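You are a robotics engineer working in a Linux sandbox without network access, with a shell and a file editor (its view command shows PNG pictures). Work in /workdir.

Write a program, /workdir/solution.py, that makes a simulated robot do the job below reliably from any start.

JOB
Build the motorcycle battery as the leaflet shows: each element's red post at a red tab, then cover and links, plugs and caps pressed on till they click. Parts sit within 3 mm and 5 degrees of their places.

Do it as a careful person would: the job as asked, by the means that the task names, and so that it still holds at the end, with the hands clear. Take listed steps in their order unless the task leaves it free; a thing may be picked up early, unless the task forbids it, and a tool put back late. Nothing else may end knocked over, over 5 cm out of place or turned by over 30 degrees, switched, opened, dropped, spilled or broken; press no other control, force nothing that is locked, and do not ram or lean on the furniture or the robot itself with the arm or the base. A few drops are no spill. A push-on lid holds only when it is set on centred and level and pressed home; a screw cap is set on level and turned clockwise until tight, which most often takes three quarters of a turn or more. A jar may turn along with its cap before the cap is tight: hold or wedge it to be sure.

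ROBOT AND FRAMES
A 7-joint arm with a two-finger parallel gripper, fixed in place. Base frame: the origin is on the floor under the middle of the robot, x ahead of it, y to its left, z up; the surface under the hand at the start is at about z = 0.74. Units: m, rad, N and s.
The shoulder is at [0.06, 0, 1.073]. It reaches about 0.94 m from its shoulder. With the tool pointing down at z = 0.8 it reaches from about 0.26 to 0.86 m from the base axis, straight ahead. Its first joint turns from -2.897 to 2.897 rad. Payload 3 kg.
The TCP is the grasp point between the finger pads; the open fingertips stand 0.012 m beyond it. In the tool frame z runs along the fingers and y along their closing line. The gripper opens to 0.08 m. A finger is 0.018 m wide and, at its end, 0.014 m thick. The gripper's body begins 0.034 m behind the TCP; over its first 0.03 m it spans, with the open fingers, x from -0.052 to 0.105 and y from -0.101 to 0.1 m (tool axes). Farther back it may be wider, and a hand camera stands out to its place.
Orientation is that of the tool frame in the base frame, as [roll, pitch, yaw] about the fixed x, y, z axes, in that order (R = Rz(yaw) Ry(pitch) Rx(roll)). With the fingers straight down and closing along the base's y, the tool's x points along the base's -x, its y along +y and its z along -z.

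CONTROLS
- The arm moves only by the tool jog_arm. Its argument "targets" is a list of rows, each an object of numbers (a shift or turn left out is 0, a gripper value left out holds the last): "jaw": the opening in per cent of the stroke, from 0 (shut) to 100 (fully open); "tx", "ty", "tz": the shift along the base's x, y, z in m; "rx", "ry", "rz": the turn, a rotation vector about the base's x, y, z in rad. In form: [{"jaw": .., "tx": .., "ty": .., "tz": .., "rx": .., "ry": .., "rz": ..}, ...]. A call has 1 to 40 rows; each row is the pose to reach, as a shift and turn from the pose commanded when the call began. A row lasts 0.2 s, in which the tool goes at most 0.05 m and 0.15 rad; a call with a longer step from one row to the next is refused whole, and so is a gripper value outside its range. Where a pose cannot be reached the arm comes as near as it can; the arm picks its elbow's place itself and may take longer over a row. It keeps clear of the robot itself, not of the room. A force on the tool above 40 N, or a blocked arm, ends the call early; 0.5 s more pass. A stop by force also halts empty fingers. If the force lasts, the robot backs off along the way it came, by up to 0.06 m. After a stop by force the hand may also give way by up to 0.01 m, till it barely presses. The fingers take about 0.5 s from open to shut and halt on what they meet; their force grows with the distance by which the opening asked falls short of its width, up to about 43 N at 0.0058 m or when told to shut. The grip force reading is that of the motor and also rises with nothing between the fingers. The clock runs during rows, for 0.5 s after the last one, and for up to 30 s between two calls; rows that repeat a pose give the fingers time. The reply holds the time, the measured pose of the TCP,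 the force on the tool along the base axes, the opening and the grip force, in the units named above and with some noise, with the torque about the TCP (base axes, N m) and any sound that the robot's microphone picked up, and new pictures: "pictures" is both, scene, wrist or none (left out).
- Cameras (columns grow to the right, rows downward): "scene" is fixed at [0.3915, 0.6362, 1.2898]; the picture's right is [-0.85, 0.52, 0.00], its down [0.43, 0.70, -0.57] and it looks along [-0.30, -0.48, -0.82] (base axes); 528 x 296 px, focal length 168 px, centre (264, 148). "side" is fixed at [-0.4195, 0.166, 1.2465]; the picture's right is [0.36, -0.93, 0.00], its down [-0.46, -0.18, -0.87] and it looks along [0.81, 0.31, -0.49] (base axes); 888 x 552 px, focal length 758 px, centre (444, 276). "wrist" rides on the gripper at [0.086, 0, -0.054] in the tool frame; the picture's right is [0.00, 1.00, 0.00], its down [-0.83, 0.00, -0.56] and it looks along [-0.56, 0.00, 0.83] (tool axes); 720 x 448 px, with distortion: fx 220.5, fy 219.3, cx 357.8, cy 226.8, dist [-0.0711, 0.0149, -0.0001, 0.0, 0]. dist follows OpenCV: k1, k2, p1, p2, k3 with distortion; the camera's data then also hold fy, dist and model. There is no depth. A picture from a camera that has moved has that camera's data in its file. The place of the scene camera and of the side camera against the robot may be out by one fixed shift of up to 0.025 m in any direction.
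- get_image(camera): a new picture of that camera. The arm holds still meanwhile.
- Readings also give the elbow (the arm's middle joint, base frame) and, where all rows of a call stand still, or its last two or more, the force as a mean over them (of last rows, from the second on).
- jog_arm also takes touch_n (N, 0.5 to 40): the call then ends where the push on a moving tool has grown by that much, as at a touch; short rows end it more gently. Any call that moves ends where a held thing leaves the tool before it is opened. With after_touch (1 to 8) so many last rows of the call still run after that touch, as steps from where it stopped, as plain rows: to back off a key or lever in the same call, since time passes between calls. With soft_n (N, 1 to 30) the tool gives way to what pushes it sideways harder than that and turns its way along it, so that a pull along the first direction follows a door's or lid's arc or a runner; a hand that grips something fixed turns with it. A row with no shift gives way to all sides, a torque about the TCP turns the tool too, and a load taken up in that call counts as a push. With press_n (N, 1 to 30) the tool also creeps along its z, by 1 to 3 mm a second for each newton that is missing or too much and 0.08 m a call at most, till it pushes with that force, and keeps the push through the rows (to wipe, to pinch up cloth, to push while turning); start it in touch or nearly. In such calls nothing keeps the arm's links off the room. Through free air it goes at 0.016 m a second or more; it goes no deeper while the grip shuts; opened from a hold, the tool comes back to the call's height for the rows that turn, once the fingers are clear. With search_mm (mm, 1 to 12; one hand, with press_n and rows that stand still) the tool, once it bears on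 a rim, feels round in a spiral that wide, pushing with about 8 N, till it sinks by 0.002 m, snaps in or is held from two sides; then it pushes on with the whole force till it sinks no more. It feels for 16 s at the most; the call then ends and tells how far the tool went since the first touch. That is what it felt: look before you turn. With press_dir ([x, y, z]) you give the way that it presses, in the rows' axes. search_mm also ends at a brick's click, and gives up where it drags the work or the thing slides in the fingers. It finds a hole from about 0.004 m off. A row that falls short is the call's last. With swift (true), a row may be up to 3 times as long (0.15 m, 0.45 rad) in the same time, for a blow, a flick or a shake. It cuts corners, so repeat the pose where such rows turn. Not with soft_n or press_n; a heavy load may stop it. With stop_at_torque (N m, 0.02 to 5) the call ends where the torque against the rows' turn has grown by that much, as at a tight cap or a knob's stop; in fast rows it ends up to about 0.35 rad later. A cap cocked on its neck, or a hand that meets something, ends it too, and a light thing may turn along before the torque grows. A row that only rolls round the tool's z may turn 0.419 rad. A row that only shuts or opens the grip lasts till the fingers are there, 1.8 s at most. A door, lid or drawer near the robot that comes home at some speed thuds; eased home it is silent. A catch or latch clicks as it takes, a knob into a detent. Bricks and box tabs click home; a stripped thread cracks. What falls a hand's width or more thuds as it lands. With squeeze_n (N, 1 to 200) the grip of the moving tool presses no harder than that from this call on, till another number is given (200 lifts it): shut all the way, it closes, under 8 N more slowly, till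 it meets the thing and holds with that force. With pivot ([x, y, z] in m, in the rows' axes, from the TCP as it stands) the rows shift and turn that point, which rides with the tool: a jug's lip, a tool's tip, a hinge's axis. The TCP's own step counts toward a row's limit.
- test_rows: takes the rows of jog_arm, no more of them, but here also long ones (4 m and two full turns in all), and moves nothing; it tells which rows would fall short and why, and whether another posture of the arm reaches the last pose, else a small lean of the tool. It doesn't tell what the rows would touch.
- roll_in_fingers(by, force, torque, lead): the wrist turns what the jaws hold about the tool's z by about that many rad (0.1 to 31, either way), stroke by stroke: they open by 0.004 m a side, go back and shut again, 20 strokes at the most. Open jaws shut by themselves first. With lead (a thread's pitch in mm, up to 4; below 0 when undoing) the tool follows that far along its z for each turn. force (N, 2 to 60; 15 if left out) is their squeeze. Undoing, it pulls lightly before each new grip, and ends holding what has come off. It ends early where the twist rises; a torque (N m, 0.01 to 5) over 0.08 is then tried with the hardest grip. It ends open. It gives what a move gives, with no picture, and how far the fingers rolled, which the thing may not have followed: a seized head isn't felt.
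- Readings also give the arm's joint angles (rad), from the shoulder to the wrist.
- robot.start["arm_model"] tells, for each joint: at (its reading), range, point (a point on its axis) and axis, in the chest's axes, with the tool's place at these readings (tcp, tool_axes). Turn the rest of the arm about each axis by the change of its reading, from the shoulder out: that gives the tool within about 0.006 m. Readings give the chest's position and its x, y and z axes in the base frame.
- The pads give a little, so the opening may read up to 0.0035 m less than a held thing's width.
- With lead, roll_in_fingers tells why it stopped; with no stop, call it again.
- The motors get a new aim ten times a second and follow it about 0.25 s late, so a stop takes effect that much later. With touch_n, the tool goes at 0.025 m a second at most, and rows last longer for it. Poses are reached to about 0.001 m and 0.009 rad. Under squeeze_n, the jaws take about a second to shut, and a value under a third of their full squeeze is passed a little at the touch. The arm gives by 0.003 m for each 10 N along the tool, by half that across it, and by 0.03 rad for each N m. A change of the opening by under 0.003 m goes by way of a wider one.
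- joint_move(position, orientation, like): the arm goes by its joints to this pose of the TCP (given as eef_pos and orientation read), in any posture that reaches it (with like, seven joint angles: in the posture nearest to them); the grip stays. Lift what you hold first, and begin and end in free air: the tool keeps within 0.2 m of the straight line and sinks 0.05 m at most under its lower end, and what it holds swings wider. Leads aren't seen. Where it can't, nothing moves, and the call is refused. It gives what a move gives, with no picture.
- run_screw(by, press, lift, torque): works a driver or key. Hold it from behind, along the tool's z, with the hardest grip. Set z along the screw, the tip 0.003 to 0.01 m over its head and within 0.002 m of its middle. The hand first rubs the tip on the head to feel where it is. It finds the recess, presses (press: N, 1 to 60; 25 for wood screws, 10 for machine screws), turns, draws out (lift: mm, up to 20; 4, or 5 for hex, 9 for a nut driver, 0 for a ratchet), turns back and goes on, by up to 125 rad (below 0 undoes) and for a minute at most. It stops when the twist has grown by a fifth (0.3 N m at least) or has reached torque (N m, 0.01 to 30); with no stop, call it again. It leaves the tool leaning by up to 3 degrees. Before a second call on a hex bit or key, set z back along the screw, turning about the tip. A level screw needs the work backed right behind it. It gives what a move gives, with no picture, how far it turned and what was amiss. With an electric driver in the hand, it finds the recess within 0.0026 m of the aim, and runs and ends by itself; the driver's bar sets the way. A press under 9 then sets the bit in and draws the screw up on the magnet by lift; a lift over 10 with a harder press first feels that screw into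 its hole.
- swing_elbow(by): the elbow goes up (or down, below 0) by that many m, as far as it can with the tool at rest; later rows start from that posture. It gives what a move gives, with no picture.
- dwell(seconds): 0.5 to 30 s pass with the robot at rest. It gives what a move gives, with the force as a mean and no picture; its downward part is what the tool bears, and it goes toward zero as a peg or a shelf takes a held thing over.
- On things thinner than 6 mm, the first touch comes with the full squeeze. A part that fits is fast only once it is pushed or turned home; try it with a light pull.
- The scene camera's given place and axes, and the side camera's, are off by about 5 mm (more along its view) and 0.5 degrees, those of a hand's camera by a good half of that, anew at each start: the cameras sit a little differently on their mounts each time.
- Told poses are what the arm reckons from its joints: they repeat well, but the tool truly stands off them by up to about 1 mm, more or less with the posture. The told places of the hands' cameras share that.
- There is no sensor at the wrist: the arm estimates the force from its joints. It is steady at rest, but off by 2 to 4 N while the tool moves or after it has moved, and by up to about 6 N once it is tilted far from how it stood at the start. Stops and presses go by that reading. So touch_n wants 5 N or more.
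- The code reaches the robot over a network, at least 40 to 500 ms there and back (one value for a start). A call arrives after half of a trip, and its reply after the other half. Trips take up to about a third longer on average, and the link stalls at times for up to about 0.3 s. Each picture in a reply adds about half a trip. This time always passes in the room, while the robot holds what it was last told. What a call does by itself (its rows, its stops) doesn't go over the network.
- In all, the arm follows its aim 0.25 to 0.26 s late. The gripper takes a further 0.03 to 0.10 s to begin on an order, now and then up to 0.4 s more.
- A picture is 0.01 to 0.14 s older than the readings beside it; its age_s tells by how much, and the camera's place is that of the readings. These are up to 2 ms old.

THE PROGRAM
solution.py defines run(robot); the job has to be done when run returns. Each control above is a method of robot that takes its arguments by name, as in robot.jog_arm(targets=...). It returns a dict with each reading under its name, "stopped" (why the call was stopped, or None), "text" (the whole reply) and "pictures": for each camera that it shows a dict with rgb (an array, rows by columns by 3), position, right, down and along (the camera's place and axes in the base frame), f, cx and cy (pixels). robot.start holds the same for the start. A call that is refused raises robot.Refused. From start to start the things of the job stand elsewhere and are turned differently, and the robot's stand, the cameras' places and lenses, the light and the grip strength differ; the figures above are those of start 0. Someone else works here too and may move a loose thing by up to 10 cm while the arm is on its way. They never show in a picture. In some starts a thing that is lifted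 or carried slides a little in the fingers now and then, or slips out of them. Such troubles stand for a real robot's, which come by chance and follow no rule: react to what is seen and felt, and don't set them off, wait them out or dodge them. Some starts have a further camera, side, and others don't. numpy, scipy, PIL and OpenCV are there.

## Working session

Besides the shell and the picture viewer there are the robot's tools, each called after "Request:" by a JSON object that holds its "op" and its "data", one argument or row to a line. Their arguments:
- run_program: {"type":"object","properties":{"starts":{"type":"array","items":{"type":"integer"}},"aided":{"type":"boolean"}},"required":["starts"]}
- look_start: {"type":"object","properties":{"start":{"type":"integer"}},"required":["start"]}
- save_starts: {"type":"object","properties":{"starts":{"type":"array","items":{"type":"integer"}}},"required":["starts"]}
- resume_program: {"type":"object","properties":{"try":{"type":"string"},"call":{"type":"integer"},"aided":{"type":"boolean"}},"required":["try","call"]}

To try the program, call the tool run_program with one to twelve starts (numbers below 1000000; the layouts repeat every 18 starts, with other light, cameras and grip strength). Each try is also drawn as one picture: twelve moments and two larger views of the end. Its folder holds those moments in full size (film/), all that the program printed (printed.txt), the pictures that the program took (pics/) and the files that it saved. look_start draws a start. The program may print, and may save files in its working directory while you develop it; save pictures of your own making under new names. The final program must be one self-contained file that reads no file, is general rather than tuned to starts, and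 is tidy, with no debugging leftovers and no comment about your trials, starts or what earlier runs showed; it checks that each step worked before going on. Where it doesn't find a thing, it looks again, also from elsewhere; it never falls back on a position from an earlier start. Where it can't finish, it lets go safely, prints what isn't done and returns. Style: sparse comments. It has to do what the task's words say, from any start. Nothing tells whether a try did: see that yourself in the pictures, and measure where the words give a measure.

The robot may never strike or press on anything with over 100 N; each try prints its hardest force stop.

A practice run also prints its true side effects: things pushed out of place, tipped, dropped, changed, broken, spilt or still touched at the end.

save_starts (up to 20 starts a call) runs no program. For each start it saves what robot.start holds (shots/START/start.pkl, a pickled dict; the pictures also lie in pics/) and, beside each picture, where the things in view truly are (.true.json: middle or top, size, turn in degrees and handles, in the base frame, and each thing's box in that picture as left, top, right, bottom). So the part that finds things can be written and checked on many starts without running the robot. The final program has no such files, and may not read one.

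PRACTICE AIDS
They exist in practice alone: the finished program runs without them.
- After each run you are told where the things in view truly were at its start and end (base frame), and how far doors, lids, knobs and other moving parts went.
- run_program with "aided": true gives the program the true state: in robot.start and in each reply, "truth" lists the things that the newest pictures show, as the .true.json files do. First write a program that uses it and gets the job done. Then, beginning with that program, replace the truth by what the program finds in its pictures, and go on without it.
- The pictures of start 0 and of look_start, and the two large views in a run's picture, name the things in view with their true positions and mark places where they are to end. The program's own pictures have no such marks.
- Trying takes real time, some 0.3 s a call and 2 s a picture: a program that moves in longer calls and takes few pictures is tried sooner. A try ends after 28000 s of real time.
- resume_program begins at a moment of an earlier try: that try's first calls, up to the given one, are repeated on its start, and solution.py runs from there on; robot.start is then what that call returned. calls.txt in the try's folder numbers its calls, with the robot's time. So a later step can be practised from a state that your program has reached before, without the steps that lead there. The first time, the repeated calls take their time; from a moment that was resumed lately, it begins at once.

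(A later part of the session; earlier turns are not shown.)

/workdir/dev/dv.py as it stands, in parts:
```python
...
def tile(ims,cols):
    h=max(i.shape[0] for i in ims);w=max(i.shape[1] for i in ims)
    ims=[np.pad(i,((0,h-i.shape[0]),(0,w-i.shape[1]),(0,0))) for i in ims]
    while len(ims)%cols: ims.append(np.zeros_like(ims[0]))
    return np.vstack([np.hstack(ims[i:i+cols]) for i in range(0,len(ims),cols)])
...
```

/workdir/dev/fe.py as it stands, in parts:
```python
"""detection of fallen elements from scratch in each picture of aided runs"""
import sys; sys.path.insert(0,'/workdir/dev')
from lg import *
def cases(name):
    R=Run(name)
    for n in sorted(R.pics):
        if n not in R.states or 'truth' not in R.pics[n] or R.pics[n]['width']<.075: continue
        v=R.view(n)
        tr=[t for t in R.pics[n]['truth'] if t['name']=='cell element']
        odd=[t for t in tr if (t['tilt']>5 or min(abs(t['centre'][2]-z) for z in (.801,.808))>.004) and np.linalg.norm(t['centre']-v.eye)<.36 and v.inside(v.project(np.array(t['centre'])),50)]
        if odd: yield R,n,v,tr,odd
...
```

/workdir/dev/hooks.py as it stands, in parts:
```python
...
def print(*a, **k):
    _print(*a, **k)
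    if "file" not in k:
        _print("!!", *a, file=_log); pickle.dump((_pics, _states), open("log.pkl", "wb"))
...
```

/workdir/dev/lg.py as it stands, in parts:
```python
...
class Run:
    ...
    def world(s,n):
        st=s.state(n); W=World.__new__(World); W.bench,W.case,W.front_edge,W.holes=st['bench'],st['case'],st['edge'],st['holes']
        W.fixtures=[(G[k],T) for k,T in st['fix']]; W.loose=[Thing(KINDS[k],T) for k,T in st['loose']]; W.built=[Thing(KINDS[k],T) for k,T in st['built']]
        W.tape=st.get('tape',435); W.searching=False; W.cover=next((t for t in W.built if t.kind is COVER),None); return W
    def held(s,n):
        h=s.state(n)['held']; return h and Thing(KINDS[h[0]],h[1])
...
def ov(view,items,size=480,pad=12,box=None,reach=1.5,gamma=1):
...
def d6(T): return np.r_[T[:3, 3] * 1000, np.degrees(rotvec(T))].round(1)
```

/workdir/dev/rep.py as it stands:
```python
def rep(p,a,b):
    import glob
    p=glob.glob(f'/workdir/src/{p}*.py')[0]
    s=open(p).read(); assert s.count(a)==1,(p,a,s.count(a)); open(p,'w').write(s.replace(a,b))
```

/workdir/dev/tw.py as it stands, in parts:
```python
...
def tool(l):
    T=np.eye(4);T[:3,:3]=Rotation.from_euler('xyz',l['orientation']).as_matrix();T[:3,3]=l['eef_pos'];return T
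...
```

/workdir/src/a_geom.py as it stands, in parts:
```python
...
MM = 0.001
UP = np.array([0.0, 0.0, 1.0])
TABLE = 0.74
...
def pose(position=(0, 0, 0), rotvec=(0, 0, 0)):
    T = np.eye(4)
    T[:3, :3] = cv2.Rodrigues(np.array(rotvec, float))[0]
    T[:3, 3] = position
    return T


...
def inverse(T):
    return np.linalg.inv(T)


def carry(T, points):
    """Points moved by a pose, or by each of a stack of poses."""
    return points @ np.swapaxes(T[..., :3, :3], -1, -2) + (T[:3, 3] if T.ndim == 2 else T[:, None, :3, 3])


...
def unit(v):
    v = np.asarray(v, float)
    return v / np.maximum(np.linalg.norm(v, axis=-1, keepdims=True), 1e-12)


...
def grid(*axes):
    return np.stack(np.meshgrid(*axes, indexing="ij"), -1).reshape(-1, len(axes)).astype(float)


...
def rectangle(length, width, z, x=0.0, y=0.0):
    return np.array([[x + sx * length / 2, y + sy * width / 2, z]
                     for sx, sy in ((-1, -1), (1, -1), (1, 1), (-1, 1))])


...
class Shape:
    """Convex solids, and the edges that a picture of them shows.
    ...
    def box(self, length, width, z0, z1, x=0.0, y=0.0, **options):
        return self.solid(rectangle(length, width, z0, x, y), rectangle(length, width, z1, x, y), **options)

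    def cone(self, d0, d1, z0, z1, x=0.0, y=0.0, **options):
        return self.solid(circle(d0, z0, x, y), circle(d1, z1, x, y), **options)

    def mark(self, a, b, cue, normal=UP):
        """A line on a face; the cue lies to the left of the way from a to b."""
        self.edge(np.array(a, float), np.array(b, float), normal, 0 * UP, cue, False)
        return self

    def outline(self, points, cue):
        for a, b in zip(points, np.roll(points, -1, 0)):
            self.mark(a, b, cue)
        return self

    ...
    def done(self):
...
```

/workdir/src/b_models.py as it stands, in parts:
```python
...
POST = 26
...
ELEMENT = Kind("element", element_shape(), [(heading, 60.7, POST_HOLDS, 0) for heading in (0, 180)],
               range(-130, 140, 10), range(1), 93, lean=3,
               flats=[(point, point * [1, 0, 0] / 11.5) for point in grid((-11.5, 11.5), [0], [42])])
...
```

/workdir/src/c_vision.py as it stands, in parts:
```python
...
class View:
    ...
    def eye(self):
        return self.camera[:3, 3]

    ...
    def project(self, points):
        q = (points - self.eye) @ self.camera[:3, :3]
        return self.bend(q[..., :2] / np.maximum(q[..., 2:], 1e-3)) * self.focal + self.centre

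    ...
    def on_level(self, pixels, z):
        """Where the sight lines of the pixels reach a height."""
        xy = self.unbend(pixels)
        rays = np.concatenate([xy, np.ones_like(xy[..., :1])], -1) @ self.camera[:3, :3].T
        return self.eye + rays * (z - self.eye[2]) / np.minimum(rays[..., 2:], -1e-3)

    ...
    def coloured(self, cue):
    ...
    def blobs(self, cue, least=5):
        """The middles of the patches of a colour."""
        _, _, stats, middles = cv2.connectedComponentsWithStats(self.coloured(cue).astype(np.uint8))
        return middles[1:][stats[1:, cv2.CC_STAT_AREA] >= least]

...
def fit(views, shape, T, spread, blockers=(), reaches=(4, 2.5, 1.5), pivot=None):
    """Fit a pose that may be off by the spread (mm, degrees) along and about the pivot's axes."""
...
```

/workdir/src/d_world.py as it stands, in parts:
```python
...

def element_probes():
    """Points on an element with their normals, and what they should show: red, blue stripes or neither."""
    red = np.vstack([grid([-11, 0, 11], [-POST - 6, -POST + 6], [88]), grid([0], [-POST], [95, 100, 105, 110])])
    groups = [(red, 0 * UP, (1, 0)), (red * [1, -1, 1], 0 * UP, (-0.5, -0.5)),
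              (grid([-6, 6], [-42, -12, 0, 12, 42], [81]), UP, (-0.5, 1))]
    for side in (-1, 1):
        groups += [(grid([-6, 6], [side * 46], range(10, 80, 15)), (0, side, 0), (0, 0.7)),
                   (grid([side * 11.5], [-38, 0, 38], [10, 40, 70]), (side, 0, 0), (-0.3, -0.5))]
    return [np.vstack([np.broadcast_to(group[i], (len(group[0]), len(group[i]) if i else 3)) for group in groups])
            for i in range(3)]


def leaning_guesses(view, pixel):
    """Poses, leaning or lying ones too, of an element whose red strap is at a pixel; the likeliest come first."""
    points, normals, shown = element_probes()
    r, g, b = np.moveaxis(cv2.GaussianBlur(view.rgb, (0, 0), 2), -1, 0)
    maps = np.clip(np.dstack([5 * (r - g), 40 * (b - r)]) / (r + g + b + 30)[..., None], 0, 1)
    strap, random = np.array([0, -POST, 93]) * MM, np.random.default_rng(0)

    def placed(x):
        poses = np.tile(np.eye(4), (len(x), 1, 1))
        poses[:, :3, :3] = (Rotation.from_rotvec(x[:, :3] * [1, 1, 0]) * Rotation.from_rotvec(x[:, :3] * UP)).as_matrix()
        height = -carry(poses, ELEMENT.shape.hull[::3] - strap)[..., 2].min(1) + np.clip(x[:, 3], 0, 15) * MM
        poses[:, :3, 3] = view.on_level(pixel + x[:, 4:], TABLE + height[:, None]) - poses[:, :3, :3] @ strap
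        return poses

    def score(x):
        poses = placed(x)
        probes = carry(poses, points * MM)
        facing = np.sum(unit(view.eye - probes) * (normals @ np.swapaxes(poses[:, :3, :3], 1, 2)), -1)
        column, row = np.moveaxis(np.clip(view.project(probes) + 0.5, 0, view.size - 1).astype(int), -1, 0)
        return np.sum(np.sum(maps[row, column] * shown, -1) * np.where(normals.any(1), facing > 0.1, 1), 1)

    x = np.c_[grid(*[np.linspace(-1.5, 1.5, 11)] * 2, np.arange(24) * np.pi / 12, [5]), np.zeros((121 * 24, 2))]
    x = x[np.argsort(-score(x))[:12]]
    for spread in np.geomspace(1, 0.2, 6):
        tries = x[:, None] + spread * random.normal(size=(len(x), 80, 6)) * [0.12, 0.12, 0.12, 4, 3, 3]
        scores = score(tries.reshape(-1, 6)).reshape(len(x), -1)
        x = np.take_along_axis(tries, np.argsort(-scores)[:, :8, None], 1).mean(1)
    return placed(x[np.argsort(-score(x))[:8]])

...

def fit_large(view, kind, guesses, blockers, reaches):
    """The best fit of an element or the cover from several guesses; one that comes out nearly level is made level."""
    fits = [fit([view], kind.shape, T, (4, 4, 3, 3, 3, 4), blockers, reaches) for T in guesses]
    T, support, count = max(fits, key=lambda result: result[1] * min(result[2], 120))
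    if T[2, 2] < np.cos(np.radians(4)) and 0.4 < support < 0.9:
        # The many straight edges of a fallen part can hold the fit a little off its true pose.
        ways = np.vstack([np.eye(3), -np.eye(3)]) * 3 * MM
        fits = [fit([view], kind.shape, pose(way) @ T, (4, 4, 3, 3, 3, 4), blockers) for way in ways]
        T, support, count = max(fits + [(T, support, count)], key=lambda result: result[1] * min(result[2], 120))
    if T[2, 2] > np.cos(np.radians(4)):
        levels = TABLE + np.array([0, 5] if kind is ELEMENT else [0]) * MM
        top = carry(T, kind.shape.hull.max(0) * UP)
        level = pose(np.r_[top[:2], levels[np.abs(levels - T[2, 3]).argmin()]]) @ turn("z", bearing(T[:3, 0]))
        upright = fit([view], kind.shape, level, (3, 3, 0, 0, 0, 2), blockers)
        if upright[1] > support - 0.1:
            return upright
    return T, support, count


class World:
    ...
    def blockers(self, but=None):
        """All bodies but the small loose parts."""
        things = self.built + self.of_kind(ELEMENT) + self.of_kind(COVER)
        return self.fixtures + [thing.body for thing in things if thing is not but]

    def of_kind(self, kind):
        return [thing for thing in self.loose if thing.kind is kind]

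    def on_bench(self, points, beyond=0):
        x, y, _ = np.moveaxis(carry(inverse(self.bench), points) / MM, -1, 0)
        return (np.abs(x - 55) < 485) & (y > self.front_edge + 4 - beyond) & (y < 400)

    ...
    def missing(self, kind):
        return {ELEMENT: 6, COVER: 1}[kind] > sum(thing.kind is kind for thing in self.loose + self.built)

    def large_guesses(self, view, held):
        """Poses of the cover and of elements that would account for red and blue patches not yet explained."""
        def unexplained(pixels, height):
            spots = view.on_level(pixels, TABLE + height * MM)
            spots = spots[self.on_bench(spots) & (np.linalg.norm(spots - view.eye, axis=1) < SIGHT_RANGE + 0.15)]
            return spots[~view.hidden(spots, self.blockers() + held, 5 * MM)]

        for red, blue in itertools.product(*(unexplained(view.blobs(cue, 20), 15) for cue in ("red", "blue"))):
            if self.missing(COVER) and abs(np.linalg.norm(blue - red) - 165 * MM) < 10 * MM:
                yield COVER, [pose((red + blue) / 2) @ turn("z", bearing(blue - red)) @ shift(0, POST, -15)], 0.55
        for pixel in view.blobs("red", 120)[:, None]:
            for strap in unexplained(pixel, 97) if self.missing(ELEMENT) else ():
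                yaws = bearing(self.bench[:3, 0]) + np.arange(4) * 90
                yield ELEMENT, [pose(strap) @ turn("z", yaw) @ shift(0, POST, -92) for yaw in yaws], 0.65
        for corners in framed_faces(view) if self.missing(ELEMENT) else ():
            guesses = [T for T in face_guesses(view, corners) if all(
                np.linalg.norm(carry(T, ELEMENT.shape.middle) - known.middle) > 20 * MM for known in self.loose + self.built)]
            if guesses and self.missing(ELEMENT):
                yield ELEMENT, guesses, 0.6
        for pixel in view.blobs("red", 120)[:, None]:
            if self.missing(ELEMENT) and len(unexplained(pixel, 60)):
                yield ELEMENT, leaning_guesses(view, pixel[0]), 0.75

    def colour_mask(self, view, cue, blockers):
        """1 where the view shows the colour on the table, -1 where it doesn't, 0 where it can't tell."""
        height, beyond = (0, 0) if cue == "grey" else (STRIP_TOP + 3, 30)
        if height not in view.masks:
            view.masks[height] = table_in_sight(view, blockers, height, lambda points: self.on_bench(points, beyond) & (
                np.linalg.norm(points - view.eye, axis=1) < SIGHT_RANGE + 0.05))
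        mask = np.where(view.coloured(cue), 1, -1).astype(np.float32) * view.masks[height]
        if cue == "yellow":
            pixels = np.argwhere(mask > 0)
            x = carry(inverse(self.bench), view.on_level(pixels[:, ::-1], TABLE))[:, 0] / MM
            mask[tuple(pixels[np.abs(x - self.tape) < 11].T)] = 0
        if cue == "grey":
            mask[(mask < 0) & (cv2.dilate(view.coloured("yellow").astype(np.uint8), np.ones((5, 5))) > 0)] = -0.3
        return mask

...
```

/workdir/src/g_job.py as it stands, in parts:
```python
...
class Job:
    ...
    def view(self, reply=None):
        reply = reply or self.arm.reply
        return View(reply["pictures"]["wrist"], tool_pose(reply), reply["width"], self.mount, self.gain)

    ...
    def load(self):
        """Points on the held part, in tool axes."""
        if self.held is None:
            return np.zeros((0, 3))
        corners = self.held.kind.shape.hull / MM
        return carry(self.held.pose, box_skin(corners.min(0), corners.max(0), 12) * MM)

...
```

View /workdir/pics/t.png

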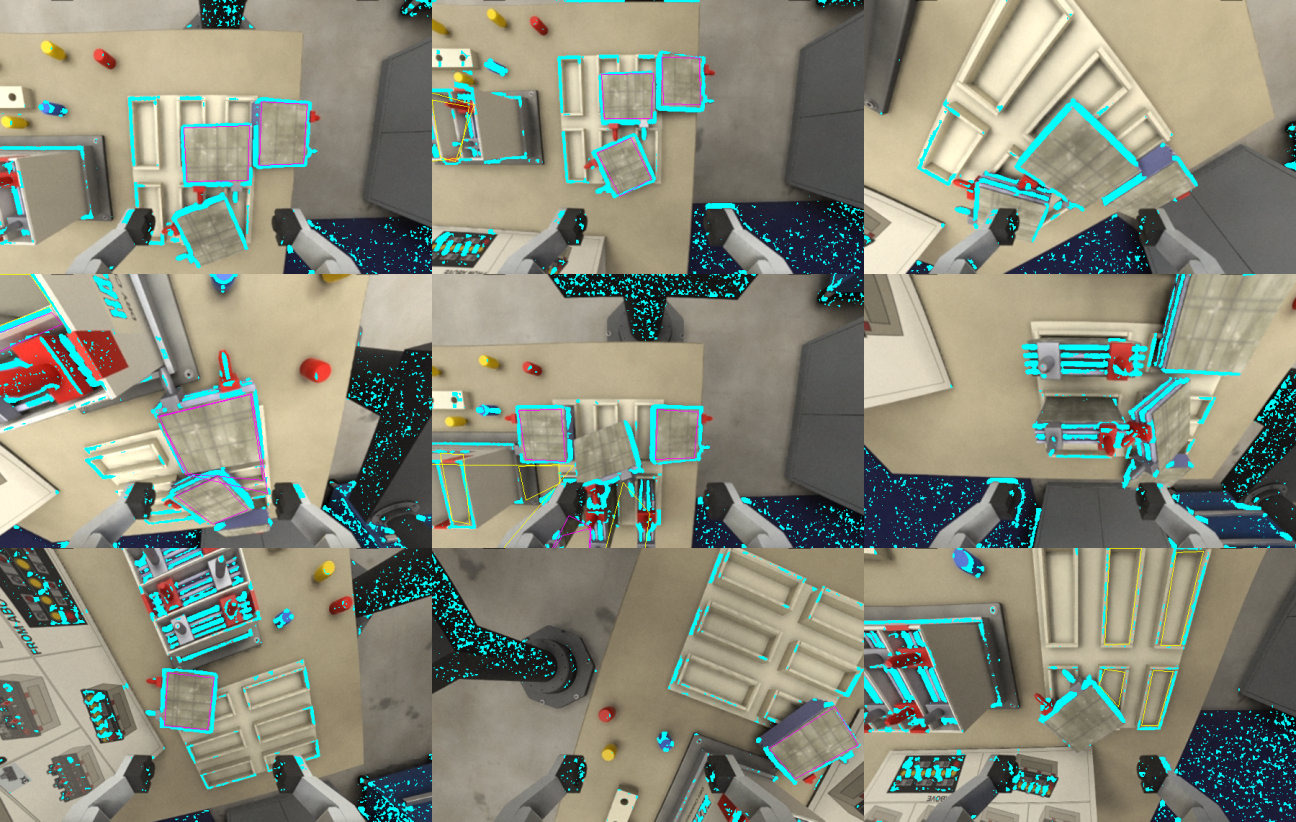

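```bash
cd /workdir && cat > /tmp/e.py <<'E'
import sys; sys.path.insert(0,'/workdir/dev')
from rep import rep
s=open('/workdir/src/d_world.py').read()
a=s.index('def element_probes'); b=s.index('def fit_large(')
s=s[:a]+'''def element_probes():
    """Points on and by an element with their normals, and how much it counts if they look red or bluish."""
    red = np.vstack([grid([-9, 9], [-POST - 5, -POST + 5], [88]), grid([0], [-POST], [96, 102, 108])])
    groups = [(red, 0 * UP, (2, 0)), (red * [1, -1, 1], 0 * UP, (-1, 1)),
              (grid([0], (-POST - 15, -POST + 15, POST - 15, POST + 15), (100, 110)), 0 * UP, (-1, 0)),
              (grid([0], [-42, -12, 0, 12, 42], [82]), UP, (-0.5, 1)), (grid([0], range(-40, 41, 20), [0]), -UP, (-0.5, 1))]
    for side in (-1, 1):
        frame = np.vstack([grid([side * 10], (-46.5, 46.5), range(4, 80, 12)),
                           grid([side * 10], (-40, -13, 0, 13, 40), (-0.5, 80.5))])
        inside = np.vstack([grid([side * 11.5], (-36, 36), (10, 30, 50, 70)), grid([side * 11.5], (-12, 12), (10, 40, 70))])
        groups += [(grid([0], [side * 46], range(10, 80, 15)), (0, side, 0), (-0.5, 1)),
                   (frame, (side, 0, 0), (0, 1)), (inside, (side, 0, 0), (-1, -2))]
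    return [np.vstack([np.broadcast_to(group[i], (len(group[0]), len(group[i]) if i else 3)) for group in groups])
            for i in range(3)]


def fallen_guesses(view, pixel, levels):
    """Poses of an element, in any attitude and resting on one of the levels (mm), whose red post is at a pixel."""
    points, normals, shown = element_probes()
    r, g, b = np.moveaxis(cv2.GaussianBlur(view.rgb, (0, 0), 0.8), -1, 0)
    blue = (b - r) / (r + g + b + 30)
    bluish = np.maximum(cv2.morphologyEx(blue, cv2.MORPH_TOPHAT, np.ones((9, 9))) / 0.02 - 0.4, blue / 0.02 + 2)
    maps = np.clip(np.dstack([view.coloured("red"), bluish]), 0, 1).astype(np.float32)
    maps[..., 1] *= 1 - cv2.dilate(maps[..., 0], np.ones((3, 3)))
    strap, random = np.array([0, -POST, 95]) * MM, np.random.default_rng(0)

    def placed(x):
        poses = np.tile(np.eye(4), (len(x), 1, 1))
        poses[:, :3, :3] = (Rotation.from_rotvec(x[:, :3] * [1, 1, 0]) * Rotation.from_rotvec(x[:, :3] * UP)).as_matrix()
        height = -carry(poses, np.vstack([ELEMENT.shape.corners[0], ELEMENT.shape.corners[4][24:25]]) - strap)[..., 2].min(1)
        height += np.maximum(x[:, 3], 0) * MM
        poses[:, :3, 3] = view.on_level(pixel + x[:, 4:], TABLE + height[:, None]) - poses[:, :3, :3] @ strap
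        return poses

    def score(x, blur):
        poses, blurred = placed(x), cv2.GaussianBlur(cv2.dilate(maps, np.ones((1 + int(blur),) * 2)), (0, 0), blur)
        probes = carry(poses, points * MM)
        facing = np.sum(unit(view.eye - probes) * (normals @ np.swapaxes(poses[:, :3, :3], 1, 2)), -1)
        column, row = np.moveaxis(np.clip(view.project(probes) + 0.5, 0, view.size - 1).astype(int), -1, 0)
        return np.sum(np.sum(blurred[row, column] * shown, -1) * np.where(normals.any(1), np.clip(4 * facing, 0, 1), 1), 1)

    x = grid(*[np.linspace(-1.8, 1.8, 17)] * 2, np.arange(24) * np.pi / 12, levels, [0], [0])
    x = x[np.linalg.norm(x[:, :2], axis=1) < 1.95]
    x = x[np.argsort(-score(x, 3))[:40]]
    for spread in np.geomspace(1, 0.15, 8):
        tries = x[:, None] + spread * random.normal(size=(len(x), 60, 6)) * [0.12, 0.12, 0.12, 8, 4, 4]
        scores = score(tries.reshape(-1, 6), 0.7 + 2 * spread).reshape(len(x), -1)
        x = np.take_along_axis(tries, np.argsort(-scores)[:, :6, None], 1).mean(1)
        x = x[np.argsort(-scores.max(1))[:max(6, len(x) * 3 // 4)]]
    return placed(x)


'''+s[b:]
a=s.index('        for corners in framed_faces'); b=s.index('    def colour_mask')
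s=s[:a]+'''        for pixel in view.blobs("red", 40):
            if self.missing(ELEMENT) and len(unexplained(pixel[None], 40)):
                yield ELEMENT, fallen_guesses(view, pixel, [10]), 0.6

'''+s[b:]
s=s.replace("spots[self.on_bench(spots) & (np","spots[(np")
open('/workdir/src/d_world.py','w').write(s)
E
cp src/d_world.py /tmp/d_quads.py; python3 /tmp/e.py
cat > /tmp/v4.py <<'E'
import sys; sys.path.insert(0,'/workdir/dev')
from fe import *
res=[]
for name in sys.argv[1:]:
  for R,n,v,tr,odd in cases(name):
    W=R.world(n); W.loose=[t for t in W.loose if t.kind is not ELEMENT]
    for t in odd:
        c=np.array(t['centre']); best=None
        for p in v.blobs('red',40):
            ray=unit(v.on_level(p,0.7)-v.eye); d=np.linalg.norm(np.cross(c-v.eye,ray))
            if d>.052: continue
            t0=time.time(); gs=fallen_guesses(v,p,[10]); t1=time.time()
            err=lambda T:np.linalg.norm(carry(T,np.array([0,0,.0565]))-c)*1000
            T,s,k=fit_large(v,ELEMENT,gs,W.blockers(),(6,4,2.5,1.5))
            r=(round(err(T),1),round(s,2),k,[round(err(g)) for g in gs],round(t1-t0,2),round(time.time()-t1,2))
            best=min(best or r,r)
        print(name[:3],n,round(c[2]*1000-740),t['tilt'],'d%d'%(np.linalg.norm(c-v.eye)*1000),best); res.append(best)
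print(len(res),'noblob',sum(r is None for r in res),'<8',sum(r is not None and r[0]<8 for r in res),'<15',sum(r is not None and r[0]<15 for r in res))
E
python3 /tmp/v4.py 019_start17 015_start16 | sed 's/np.float64//g' | awk 'NR%2==0 || /noblob/'
```

```text
019 3 64 52 d170 None
019 6 64 52 d244 None
019 9 22 106 d285 ((2.7), (0.64), 165, [9, 2, 2, 48, 41, 44], 0.6, 0.25)
019 22 64 52 d351 ((1.6), (0.81), 210, [19, 19, 8, 17, 12, 14], 0.53, 0.28)
019 25 22 106 d326 None
019 25 33 91 d233 None
019 40 34 90 d272 None
019 55 22 106 d349 None
019 55 33 91 d157 ((1.2), (0.83), 246, [4, 5, 5, 3, 6, 5], 0.37, 0.21)
019 65 34 90 d267 None
019 68 34 90 d116 ((1.3), (0.81), 177, [1, 1, 2, 3, 3, 2], 0.45, 0.22)
019 93 34 90 d293 ((4.8), (0.76), 204, [7, 5, 5, 4, 5, 7], 0.51, 0.28)
019 96 20 105 d227 ((7.0), (0.54), 136, [8, 32, 32, 76, 44, 12], 0.39, 0.21)
019 96 34 90 d233 ((1.2), (0.95), 157, [2, 3, 24, 15, 20, 58], 0.4, 0.13)
019 99 34 90 d224 ((8.9), (0.68), 192, [1, 2, 5, 1, 3, 2], 0.49, 0.28)
019 102 20 105 d349 None
019 102 34 90 d175 ((4.8), (0.54), 230, [10, 9, 9, 10, 10, 10], 0.52, 0.3)
019 105 34 90 d215 ((2.8), (0.71), 212, [3, 3, 2, 4, 3, 4], 0.38, 0.19)
019 122 15 94 d331 ((4.9), (0.66), 182, [9, 7, 9, 8, 6, 5], 0.37, 0.18)
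019 122 104 0 d238 ((42.3), (0.51), 232, [60, 56, 45, 48, 48, 49], 0.36, 0.2)
019 124 34 90 d198 ((1.4), (0.71), 190, [5, 3, 4, 3, 3, 4], 0.4, 0.19)
019 127 34 90 d308 None
019 142 34 90 d193 ((1.9), (0.63), 200, [2, 1, 3, 4, 5, 3], 0.42, 0.22)
019 145 34 90 d277 ((8.0), (0.74), 172, [20, 18, 14, 21, 17, 16], 0.38, 0.2)
019 160 34 90 d208 ((2.3), (0.8), 171, [2, 0, 1, 1, 2, 2], 0.38, 0.19)
019 167 15 94 d239 ((97.9), (0.46), 153, [74, 75, 78, 73, 95, 97], 0.4, 0.12)
019 167 104 0 d129 ((22.7), (0.46), 153, [54, 53, 53, 59, 26, 24], 0.38, 0.13)
019 171 34 90 d145 ((2.4), (0.63), 189, [13, 11, 9, 2, 8, 12], 0.4, 0.2)
019 178 15 94 d238 ((3.5), (0.55), 175, [4, 4, 3, 3, 3, 5], 0.42, 0.18)
019 178 104 0 d130 ((35.9), (0.25), 221, [41, 51, 69, 38, 58, 43], 0.41, 0.11)
019 182 34 90 d155 ((6.7), (0.49), 197, [18, 19, 19, 8, 11, 10], 0.4, 0.2)
019 189 15 94 d239 ((2.2), (0.57), 177, [3, 5, 5, 5, 4, 3], 0.44, 0.19)
019 189 104 0 d131 ((59.2), (0.32), 221, [62, 43, 46, 62, 63, 44], 0.39, 0.13)
019 194 34 90 d175 ((2.7), (0.68), 237, [2, 1, 2, 2, 1, 1], 0.4, 0.24)
015 4 33 91 d170 ((2.6), (0.85), 199, [1, 1, 1, 3, 1, 2], 0.38, 0.26)
015 15 34 90 d180 ((1.2), (0.89), 241, [5, 3, 6, 4, 3, 6], 0.43, 0.21)
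015 28 34 90 d178 ((0.6), (0.87), 242, [4, 3, 4, 3, 4, 5], 0.39, 0.21)
015 39 34 90 d177 ((0.6), (0.93), 241, [6, 6, 2, 6, 7, 3], 0.41, 0.12)
015 51 34 90 d156 ((0.5), (0.78), 232, [2, 3, 6, 4, 4, 4], 0.39, 0.22)
015 63 34 90 d156 ((0.6), (0.8), 224, [5, 4, 3, 5, 4, 3], 0.43, 0.22)
015 74 34 90 d178 ((0.8), (0.77), 243, [5, 5, 5, 5, 5, 6], 0.42, 0.22)
015 79 34 90 d241 ((16.2), (0.6), 128, [20, 21, 22, 21, 22, 54], 0.41, 0.18)
015 99 34 90 d179 ((0.6), (0.77), 241, [4, 3, 6, 5, 5, 6], 0.51, 0.32)
015 111 31 94 d260 ((5.0), (0.62), 187, [3, 2, 2, 4, 5, 6], 0.51, 0.3)
015 115 31 94 d270 None
015 136 31 94 d311 ((15.4), (0.82), 164, [6, 5, 8, 12, 55, 55], 0.42, 0.2)
015 154 31 94 d317 ((15.8), (0.87), 102, [18, 18, 19, 21, 5, 38], 0.42, 0.2)
015 190 31 94 d263 ((1.3), (0.83), 99, [5, 2, 4, 3, 4, 4], 0.48, 0.18)
015 208 31 94 d222 ((11.5), (0.72), 171, [3, 5, 3, 4, 3, 4], 0.43, 0.19)
015 229 31 94 d270 None
015 250 31 94 d310 ((15.6), (0.82), 164, [7, 5, 8, 8, 9, 58], 0.47, 0.31)
015 268 31 94 d316 ((17.6), (0.82), 104, [18, 4, 18, 8, 15, 60], 0.6, 0.31)
104 noblob 14 <8 57 <15 68
```

```bash
cd /workdir && cat > /tmp/v5.py <<'E'
import sys; sys.path.insert(0,'/workdir/dev')
from fe import *
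ims=[]
for name,n in [a.split(':') for a in sys.argv[1:]]:
    n=int(n); R=Run(name); v=R.view(n); W=R.world(n); W.loose=[t for t in W.loose if t.kind is not ELEMENT]
    tr=[np.array(t['centre']) for t in R.pics[n]['truth'] if t['name']=='cell element' and t['tilt']>5]
    err=lambda T:min(np.linalg.norm(carry(T,np.array([0,0,.0565]))-c) for c in tr)*1000
    gs=[g for p in v.blobs('red',40) if min(np.linalg.norm(np.cross(c-v.eye,unit(v.on_level(p,0.7)-v.eye))) for c in tr)<.052 for g in fallen_guesses(v,p,[10])[:3]]
    g=min(gs,key=err); T,s,k=fit_large(v,ELEMENT,[g],W.blockers(),(6,4,2.5,1.5)); print(n,round(err(g),1),round(err(T),1),s)
    ims+=[ov(v,[(ELEMENT.shape,X,W.blockers())],size=330,pad=14) for X in (g,T)]
sv('t',tile(ims,4))
E
python3 /tmp/v5.py 015:208 015:136 019:99 019:6 015:39 019:182
```

```text
208 2.7 11.4 0.7229928307981484
136 5.4 15.1 0.819413472429121
99 1.3 3.7 0.6588745778243652
6 2.4 1.1 0.6130933705613492
39 2.3 0.6 0.9222926502705007
182 18.4 19.4 0.3497182318093393
```

View /workdir/pics/t.png

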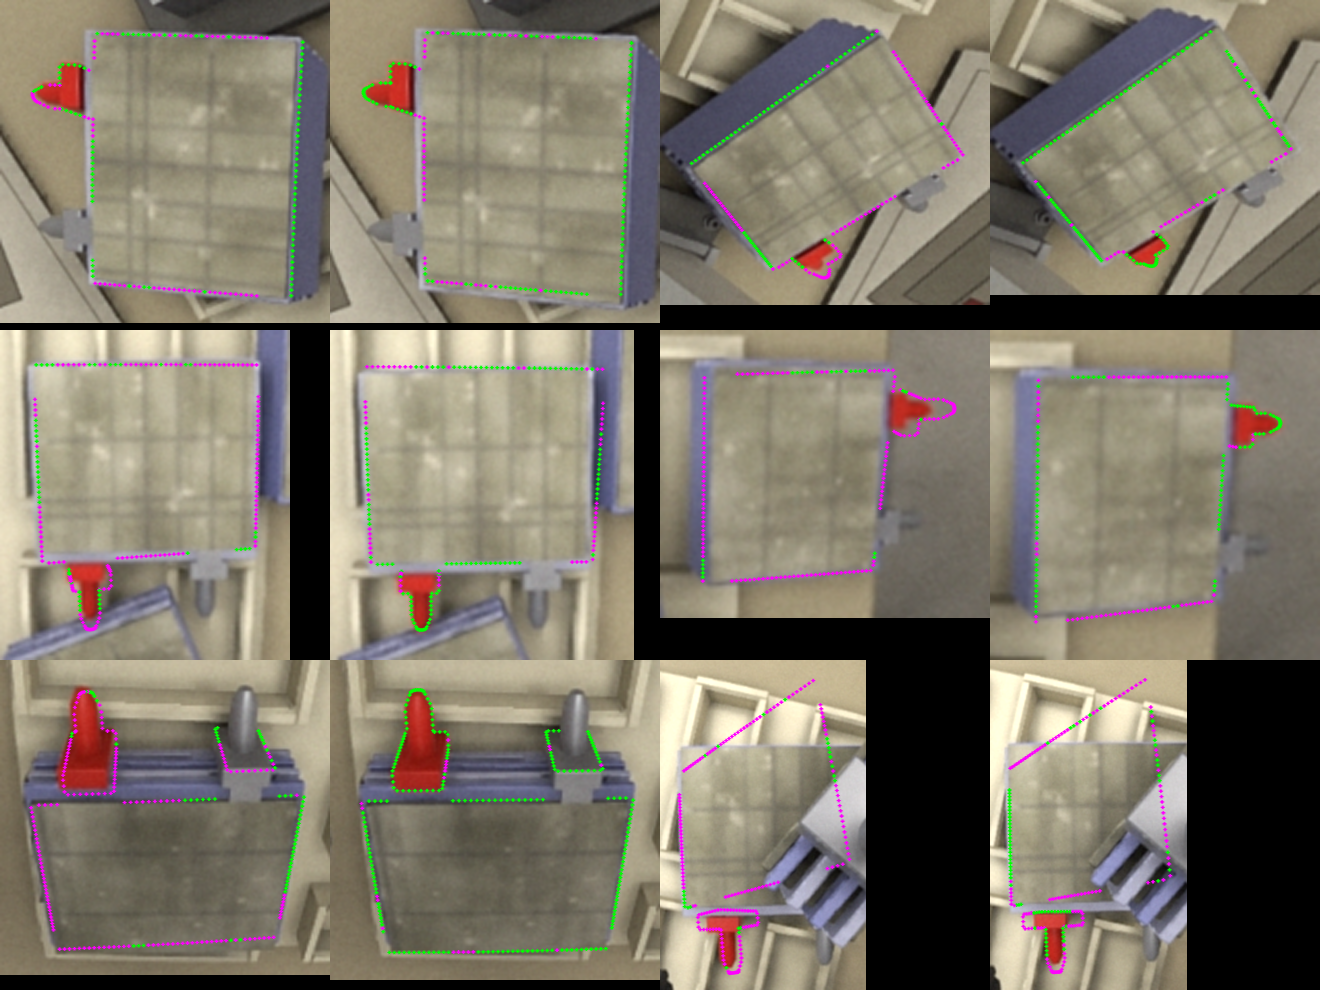

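```bash
cd /workdir && cat > /tmp/e.py <<'E'
import sys; sys.path.insert(0,'/workdir/dev')
from rep import rep
rep('c_','''    if cue == "grey":
        return 25 * (b - r) / total
''','''    if cue in ("grey", "olive"):
        return 25 * (b - r) / total if cue == "grey" else 35 * (r - b) / total - 2 * np.log(total)
''')
E
python3 /tmp/e.py; cat > /tmp/v6.py <<'E'
import sys; sys.path.insert(0,'/workdir/dev')
from fe import *
import pickle,os
def shape_of(xf,yh,z0,z1,cue='olive'):
    shape = Shape().box(2*xf, 2*yh, z0, z1).box(17, 93, 0, 82.5)
    for side in (-1, 1):
        normal, x, y = np.array([side, 0.0, 0.0]), side * xf, side * yh
        shape.mark((x, -y, z0), (x, y, z0), "either", normal)
        shape.mark((x, y, 12), (x, y, z1), cue, normal).mark((x, -y, z1), (x, -y, 12), cue, normal)
        for a, b in ((-44, -36), (-16, 16), (36, 44)):
            shape.mark((x, side * b, z1), (x, side * a, z1), cue, normal)
    for y, c in ((-POST, "red"), (POST, None)):
        shape.box(25.9, 15.6, 83.7, 90.8, y=y, cue=c)
        shape.cone(8.7, 8.7, 90.8, 107.6, y=y, cue=c, rims=(False, False))
        shape.cone(8.7, 4.4, 107.6, 113, y=y, cue=c, rims=(False, True))
    return shape.outline(rectangle(25.9, 15.6, 90.8, y=POST), "either").done()
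data=[]
for name in ('019_start17','015_start16'):
  for R,n,v,tr,odd in cases(name):
    W=R.world(n); W.loose=[t for t in W.loose if t.kind is not ELEMENT]
    for t in odd:
        c=np.array(t['centre']); key=(name,n,tuple(c))
        cache=pickle.load(open('/tmp/gs.pkl','rb')) if os.path.exists('/tmp/gs.pkl') else {}
        if key not in cache:
            cache[key]=[g for p in v.blobs('red',40) if np.linalg.norm(np.cross(c-v.eye,unit(v.on_level(p,0.7)-v.eye)))<.052 for g in fallen_guesses(v,p,[10])]
            pickle.dump(cache,open('/tmp/gs.pkl','wb'))
        err=lambda T:np.linalg.norm(carry(T,np.array([0,0,.0565]))-c)*1000
        if cache[key] and err(min(cache[key],key=err))<6: data.append((v,c,min(cache[key],key=err),W.blockers()))
print(len(data))
def test(S):
    E=[]
    for v,c,g,bl in data:
        T,s,k=fit([v],S,g,(6,6,6,3,3,4),bl,(6,4,2.5,1.5)); d=(carry(T,np.array([0,0,.0565]))-c)*1000
        E.append((d@unit(c-v.eye)/np.linalg.norm(c-v.eye)/10,np.linalg.norm(d),s,*(d@T[:3,:3])))
    E=np.array(E); return 'depth%% %.2f err med %.1f p80 %.1f sup %.2f'%(np.median(E[:,0]),np.median(E[:,1]),np.percentile(E[:,1],80),E[:,2].mean())+str(np.median(E[:,3:],0).round(1))
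if __name__=='__main__':
  print('old',test(ELEMENT.shape))
  for p in eval(sys.argv[1]): print(p,test(shape_of(*p)))
E
python3 /tmp/v6.py '[(11.55,45.65,0,78.4),(11.55,45,0,78.4),(11.55,44.3,0,78.4),(11.55,45,1.5,78.4),(11.55,45,0,77.4),(11.55,45,0,79.4),(12.5,45,0,78.4),(10.5,45,0,78.4)]'
```

```text
63
old depth% 0.33 err med 2.7 p80 7.3 sup 0.72[ 0.6  0.3 -0.4]
(11.55, 45.65, 0, 78.4) depth% 1.23 err med 2.8 p80 6.4 sup 0.75[ 0.6 -0.2 -0.5]
(11.55, 45, 0, 78.4) depth% 0.88 err med 2.7 p80 4.7 sup 0.78[ 0.1 -0.2 -0.5]
(11.55, 44.3, 0, 78.4) depth% 0.33 err med 1.7 p80 3.9 sup 0.81[-0.3 -0.1 -0.4]
(11.55, 45, 1.5, 78.4) depth% 0.43 err med 2.7 p80 4.5 sup 0.75[-0.4 -0.2 -0.8]
(11.55, 45, 0, 77.4) depth% 0.98 err med 2.7 p80 5.1 sup 0.76[-0.1 -0.2 -0.3]
(11.55, 45, 0, 79.4) depth% 0.84 err med 2.5 p80 5.8 sup 0.79[ 0.3 -0.2 -0.6]
(12.5, 45, 0, 78.4) depth% 1.30 err med 3.1 p80 6.0 sup 0.79[ 0.6 -0.2 -0.5]
(10.5, 45, 0, 78.4) depth% 0.45 err med 2.2 p80 4.7 sup 0.77[-0.3 -0.2 -0.4]
```

```bash
cd /workdir && python3 /tmp/v6.py '[(11.55,44,0,78.4),(11.55,43.5,0,78.4),(11.55,44,0,79.2),(11.55,44,0.6,79),(12.2,44,0,78.6),(11,44,0,78.6),(11.55,44,-0.6,78.4)]'
```

```text
63
old depth% 0.33 err med 2.7 p80 7.3 sup 0.72[ 0.6  0.3 -0.4]
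(11.55, 44, 0, 78.4) depth% 0.16 err med 1.7 p80 3.7 sup 0.81[-0.4 -0.3 -0.4]
(11.55, 43.5, 0, 78.4) depth% -0.01 err med 1.8 p80 3.2 sup 0.80[-0.5 -0.2 -0.5]
(11.55, 44, 0, 79.2) depth% 0.13 err med 1.8 p80 4.2 sup 0.81[-0.3 -0.2 -0.4]
(11.55, 44, 0.6, 79) depth% -0.06 err med 1.9 p80 3.7 sup 0.81[-0.6 -0.2 -0.6]
(12.2, 44, 0, 78.6) depth% 0.39 err med 1.8 p80 3.9 sup 0.82[ 0.  -0.2 -0.4]
(11, 44, 0, 78.6) depth% -0.10 err med 1.9 p80 3.5 sup 0.81[-0.7 -0.2 -0.4]
(11.55, 44, -0.6, 78.4) depth% 0.41 err med 1.7 p80 3.7 sup 0.81[-0.2 -0.2 -0.2]
```

```bash
cd /workdir && cat > /tmp/v7.py <<'E'
import sys; sys.path.insert(0,'/workdir/dev'); sys.path.insert(0,'/tmp')
from lg import *
exec(open('/tmp/v6.py').read().split('data=[]')[0].split('import pickle,os')[1])
new=shape_of(11.8,44,0,78.6); old=ELEMENT.shape
H=[];L=[]
for d in sorted(glob.glob('/workdir/runs/016*')):
    R=Run(d.split('/')[-1]); R.d=d; p,R.states=pickle.load(open(d+'/log.pkl','rb')); R.pics={l['n']:l for l in p}
    for n in sorted(R.pics):
        if n not in R.states or n>170: continue
        h=R.held(n); v=R.view(n); W=R.world(n)
        if h and h.kind.name=='element':
            r=[fit([v],S,v.tool@h.pose,(1.5,.5,1.5,.5,2,.5),pivot=v.tool) for S in (old,new)]
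            H.append((r[0][1],r[1][1],r[0][2],*d6(inverse(r[0][0])@r[1][0])))
        elif not h:
            for t in W.of_kind(ELEMENT):
                if np.linalg.norm(t.middle-v.eye)<.2 and t.pose[2,2]>.99:
                    r=[fit([v],S,t.pose,(3,3,0,0,0,2),W.blockers(t)) for S in (old,new)]
                    if r[0][2]>100: L.append((r[0][1],r[1][1],r[0][2],*d6(inverse(r[0][0])@r[1][0])))
np.set_printoptions(precision=2,suppress=True)
for X in (np.array(H),np.array(L)): print(len(X),'\n',X.mean(0),'\n',X.std(0),'\n',X.min(0),'\n',X.max(0))
E
python3 /tmp/v7.py
```

```text
48 
 [  0.78   0.74 214.88   0.09   0.36   0.88   0.17   0.2   -0.12] 
 [0.07 0.07 1.59 0.48 0.64 0.51 0.36 0.38 0.26] 
 [  0.61   0.62 213.    -0.8   -0.7    0.    -0.4   -0.8   -0.7 ] 
 [  0.93   0.9  222.     1.2    1.7    2.1    0.9    0.9    0.5 ]
65 
 [  0.88   0.68 184.82   0.04  -0.03   0.     0.     0.     0.04] 
 [0.04 0.06 6.27 0.25 0.07 0.   0.   0.   0.27] 
 [  0.78   0.58 182.    -0.9   -0.2    0.     0.     0.    -0.9 ] 
 [  0.95   0.81 234.     0.7    0.1    0.     0.     0.     0.8 ]
```

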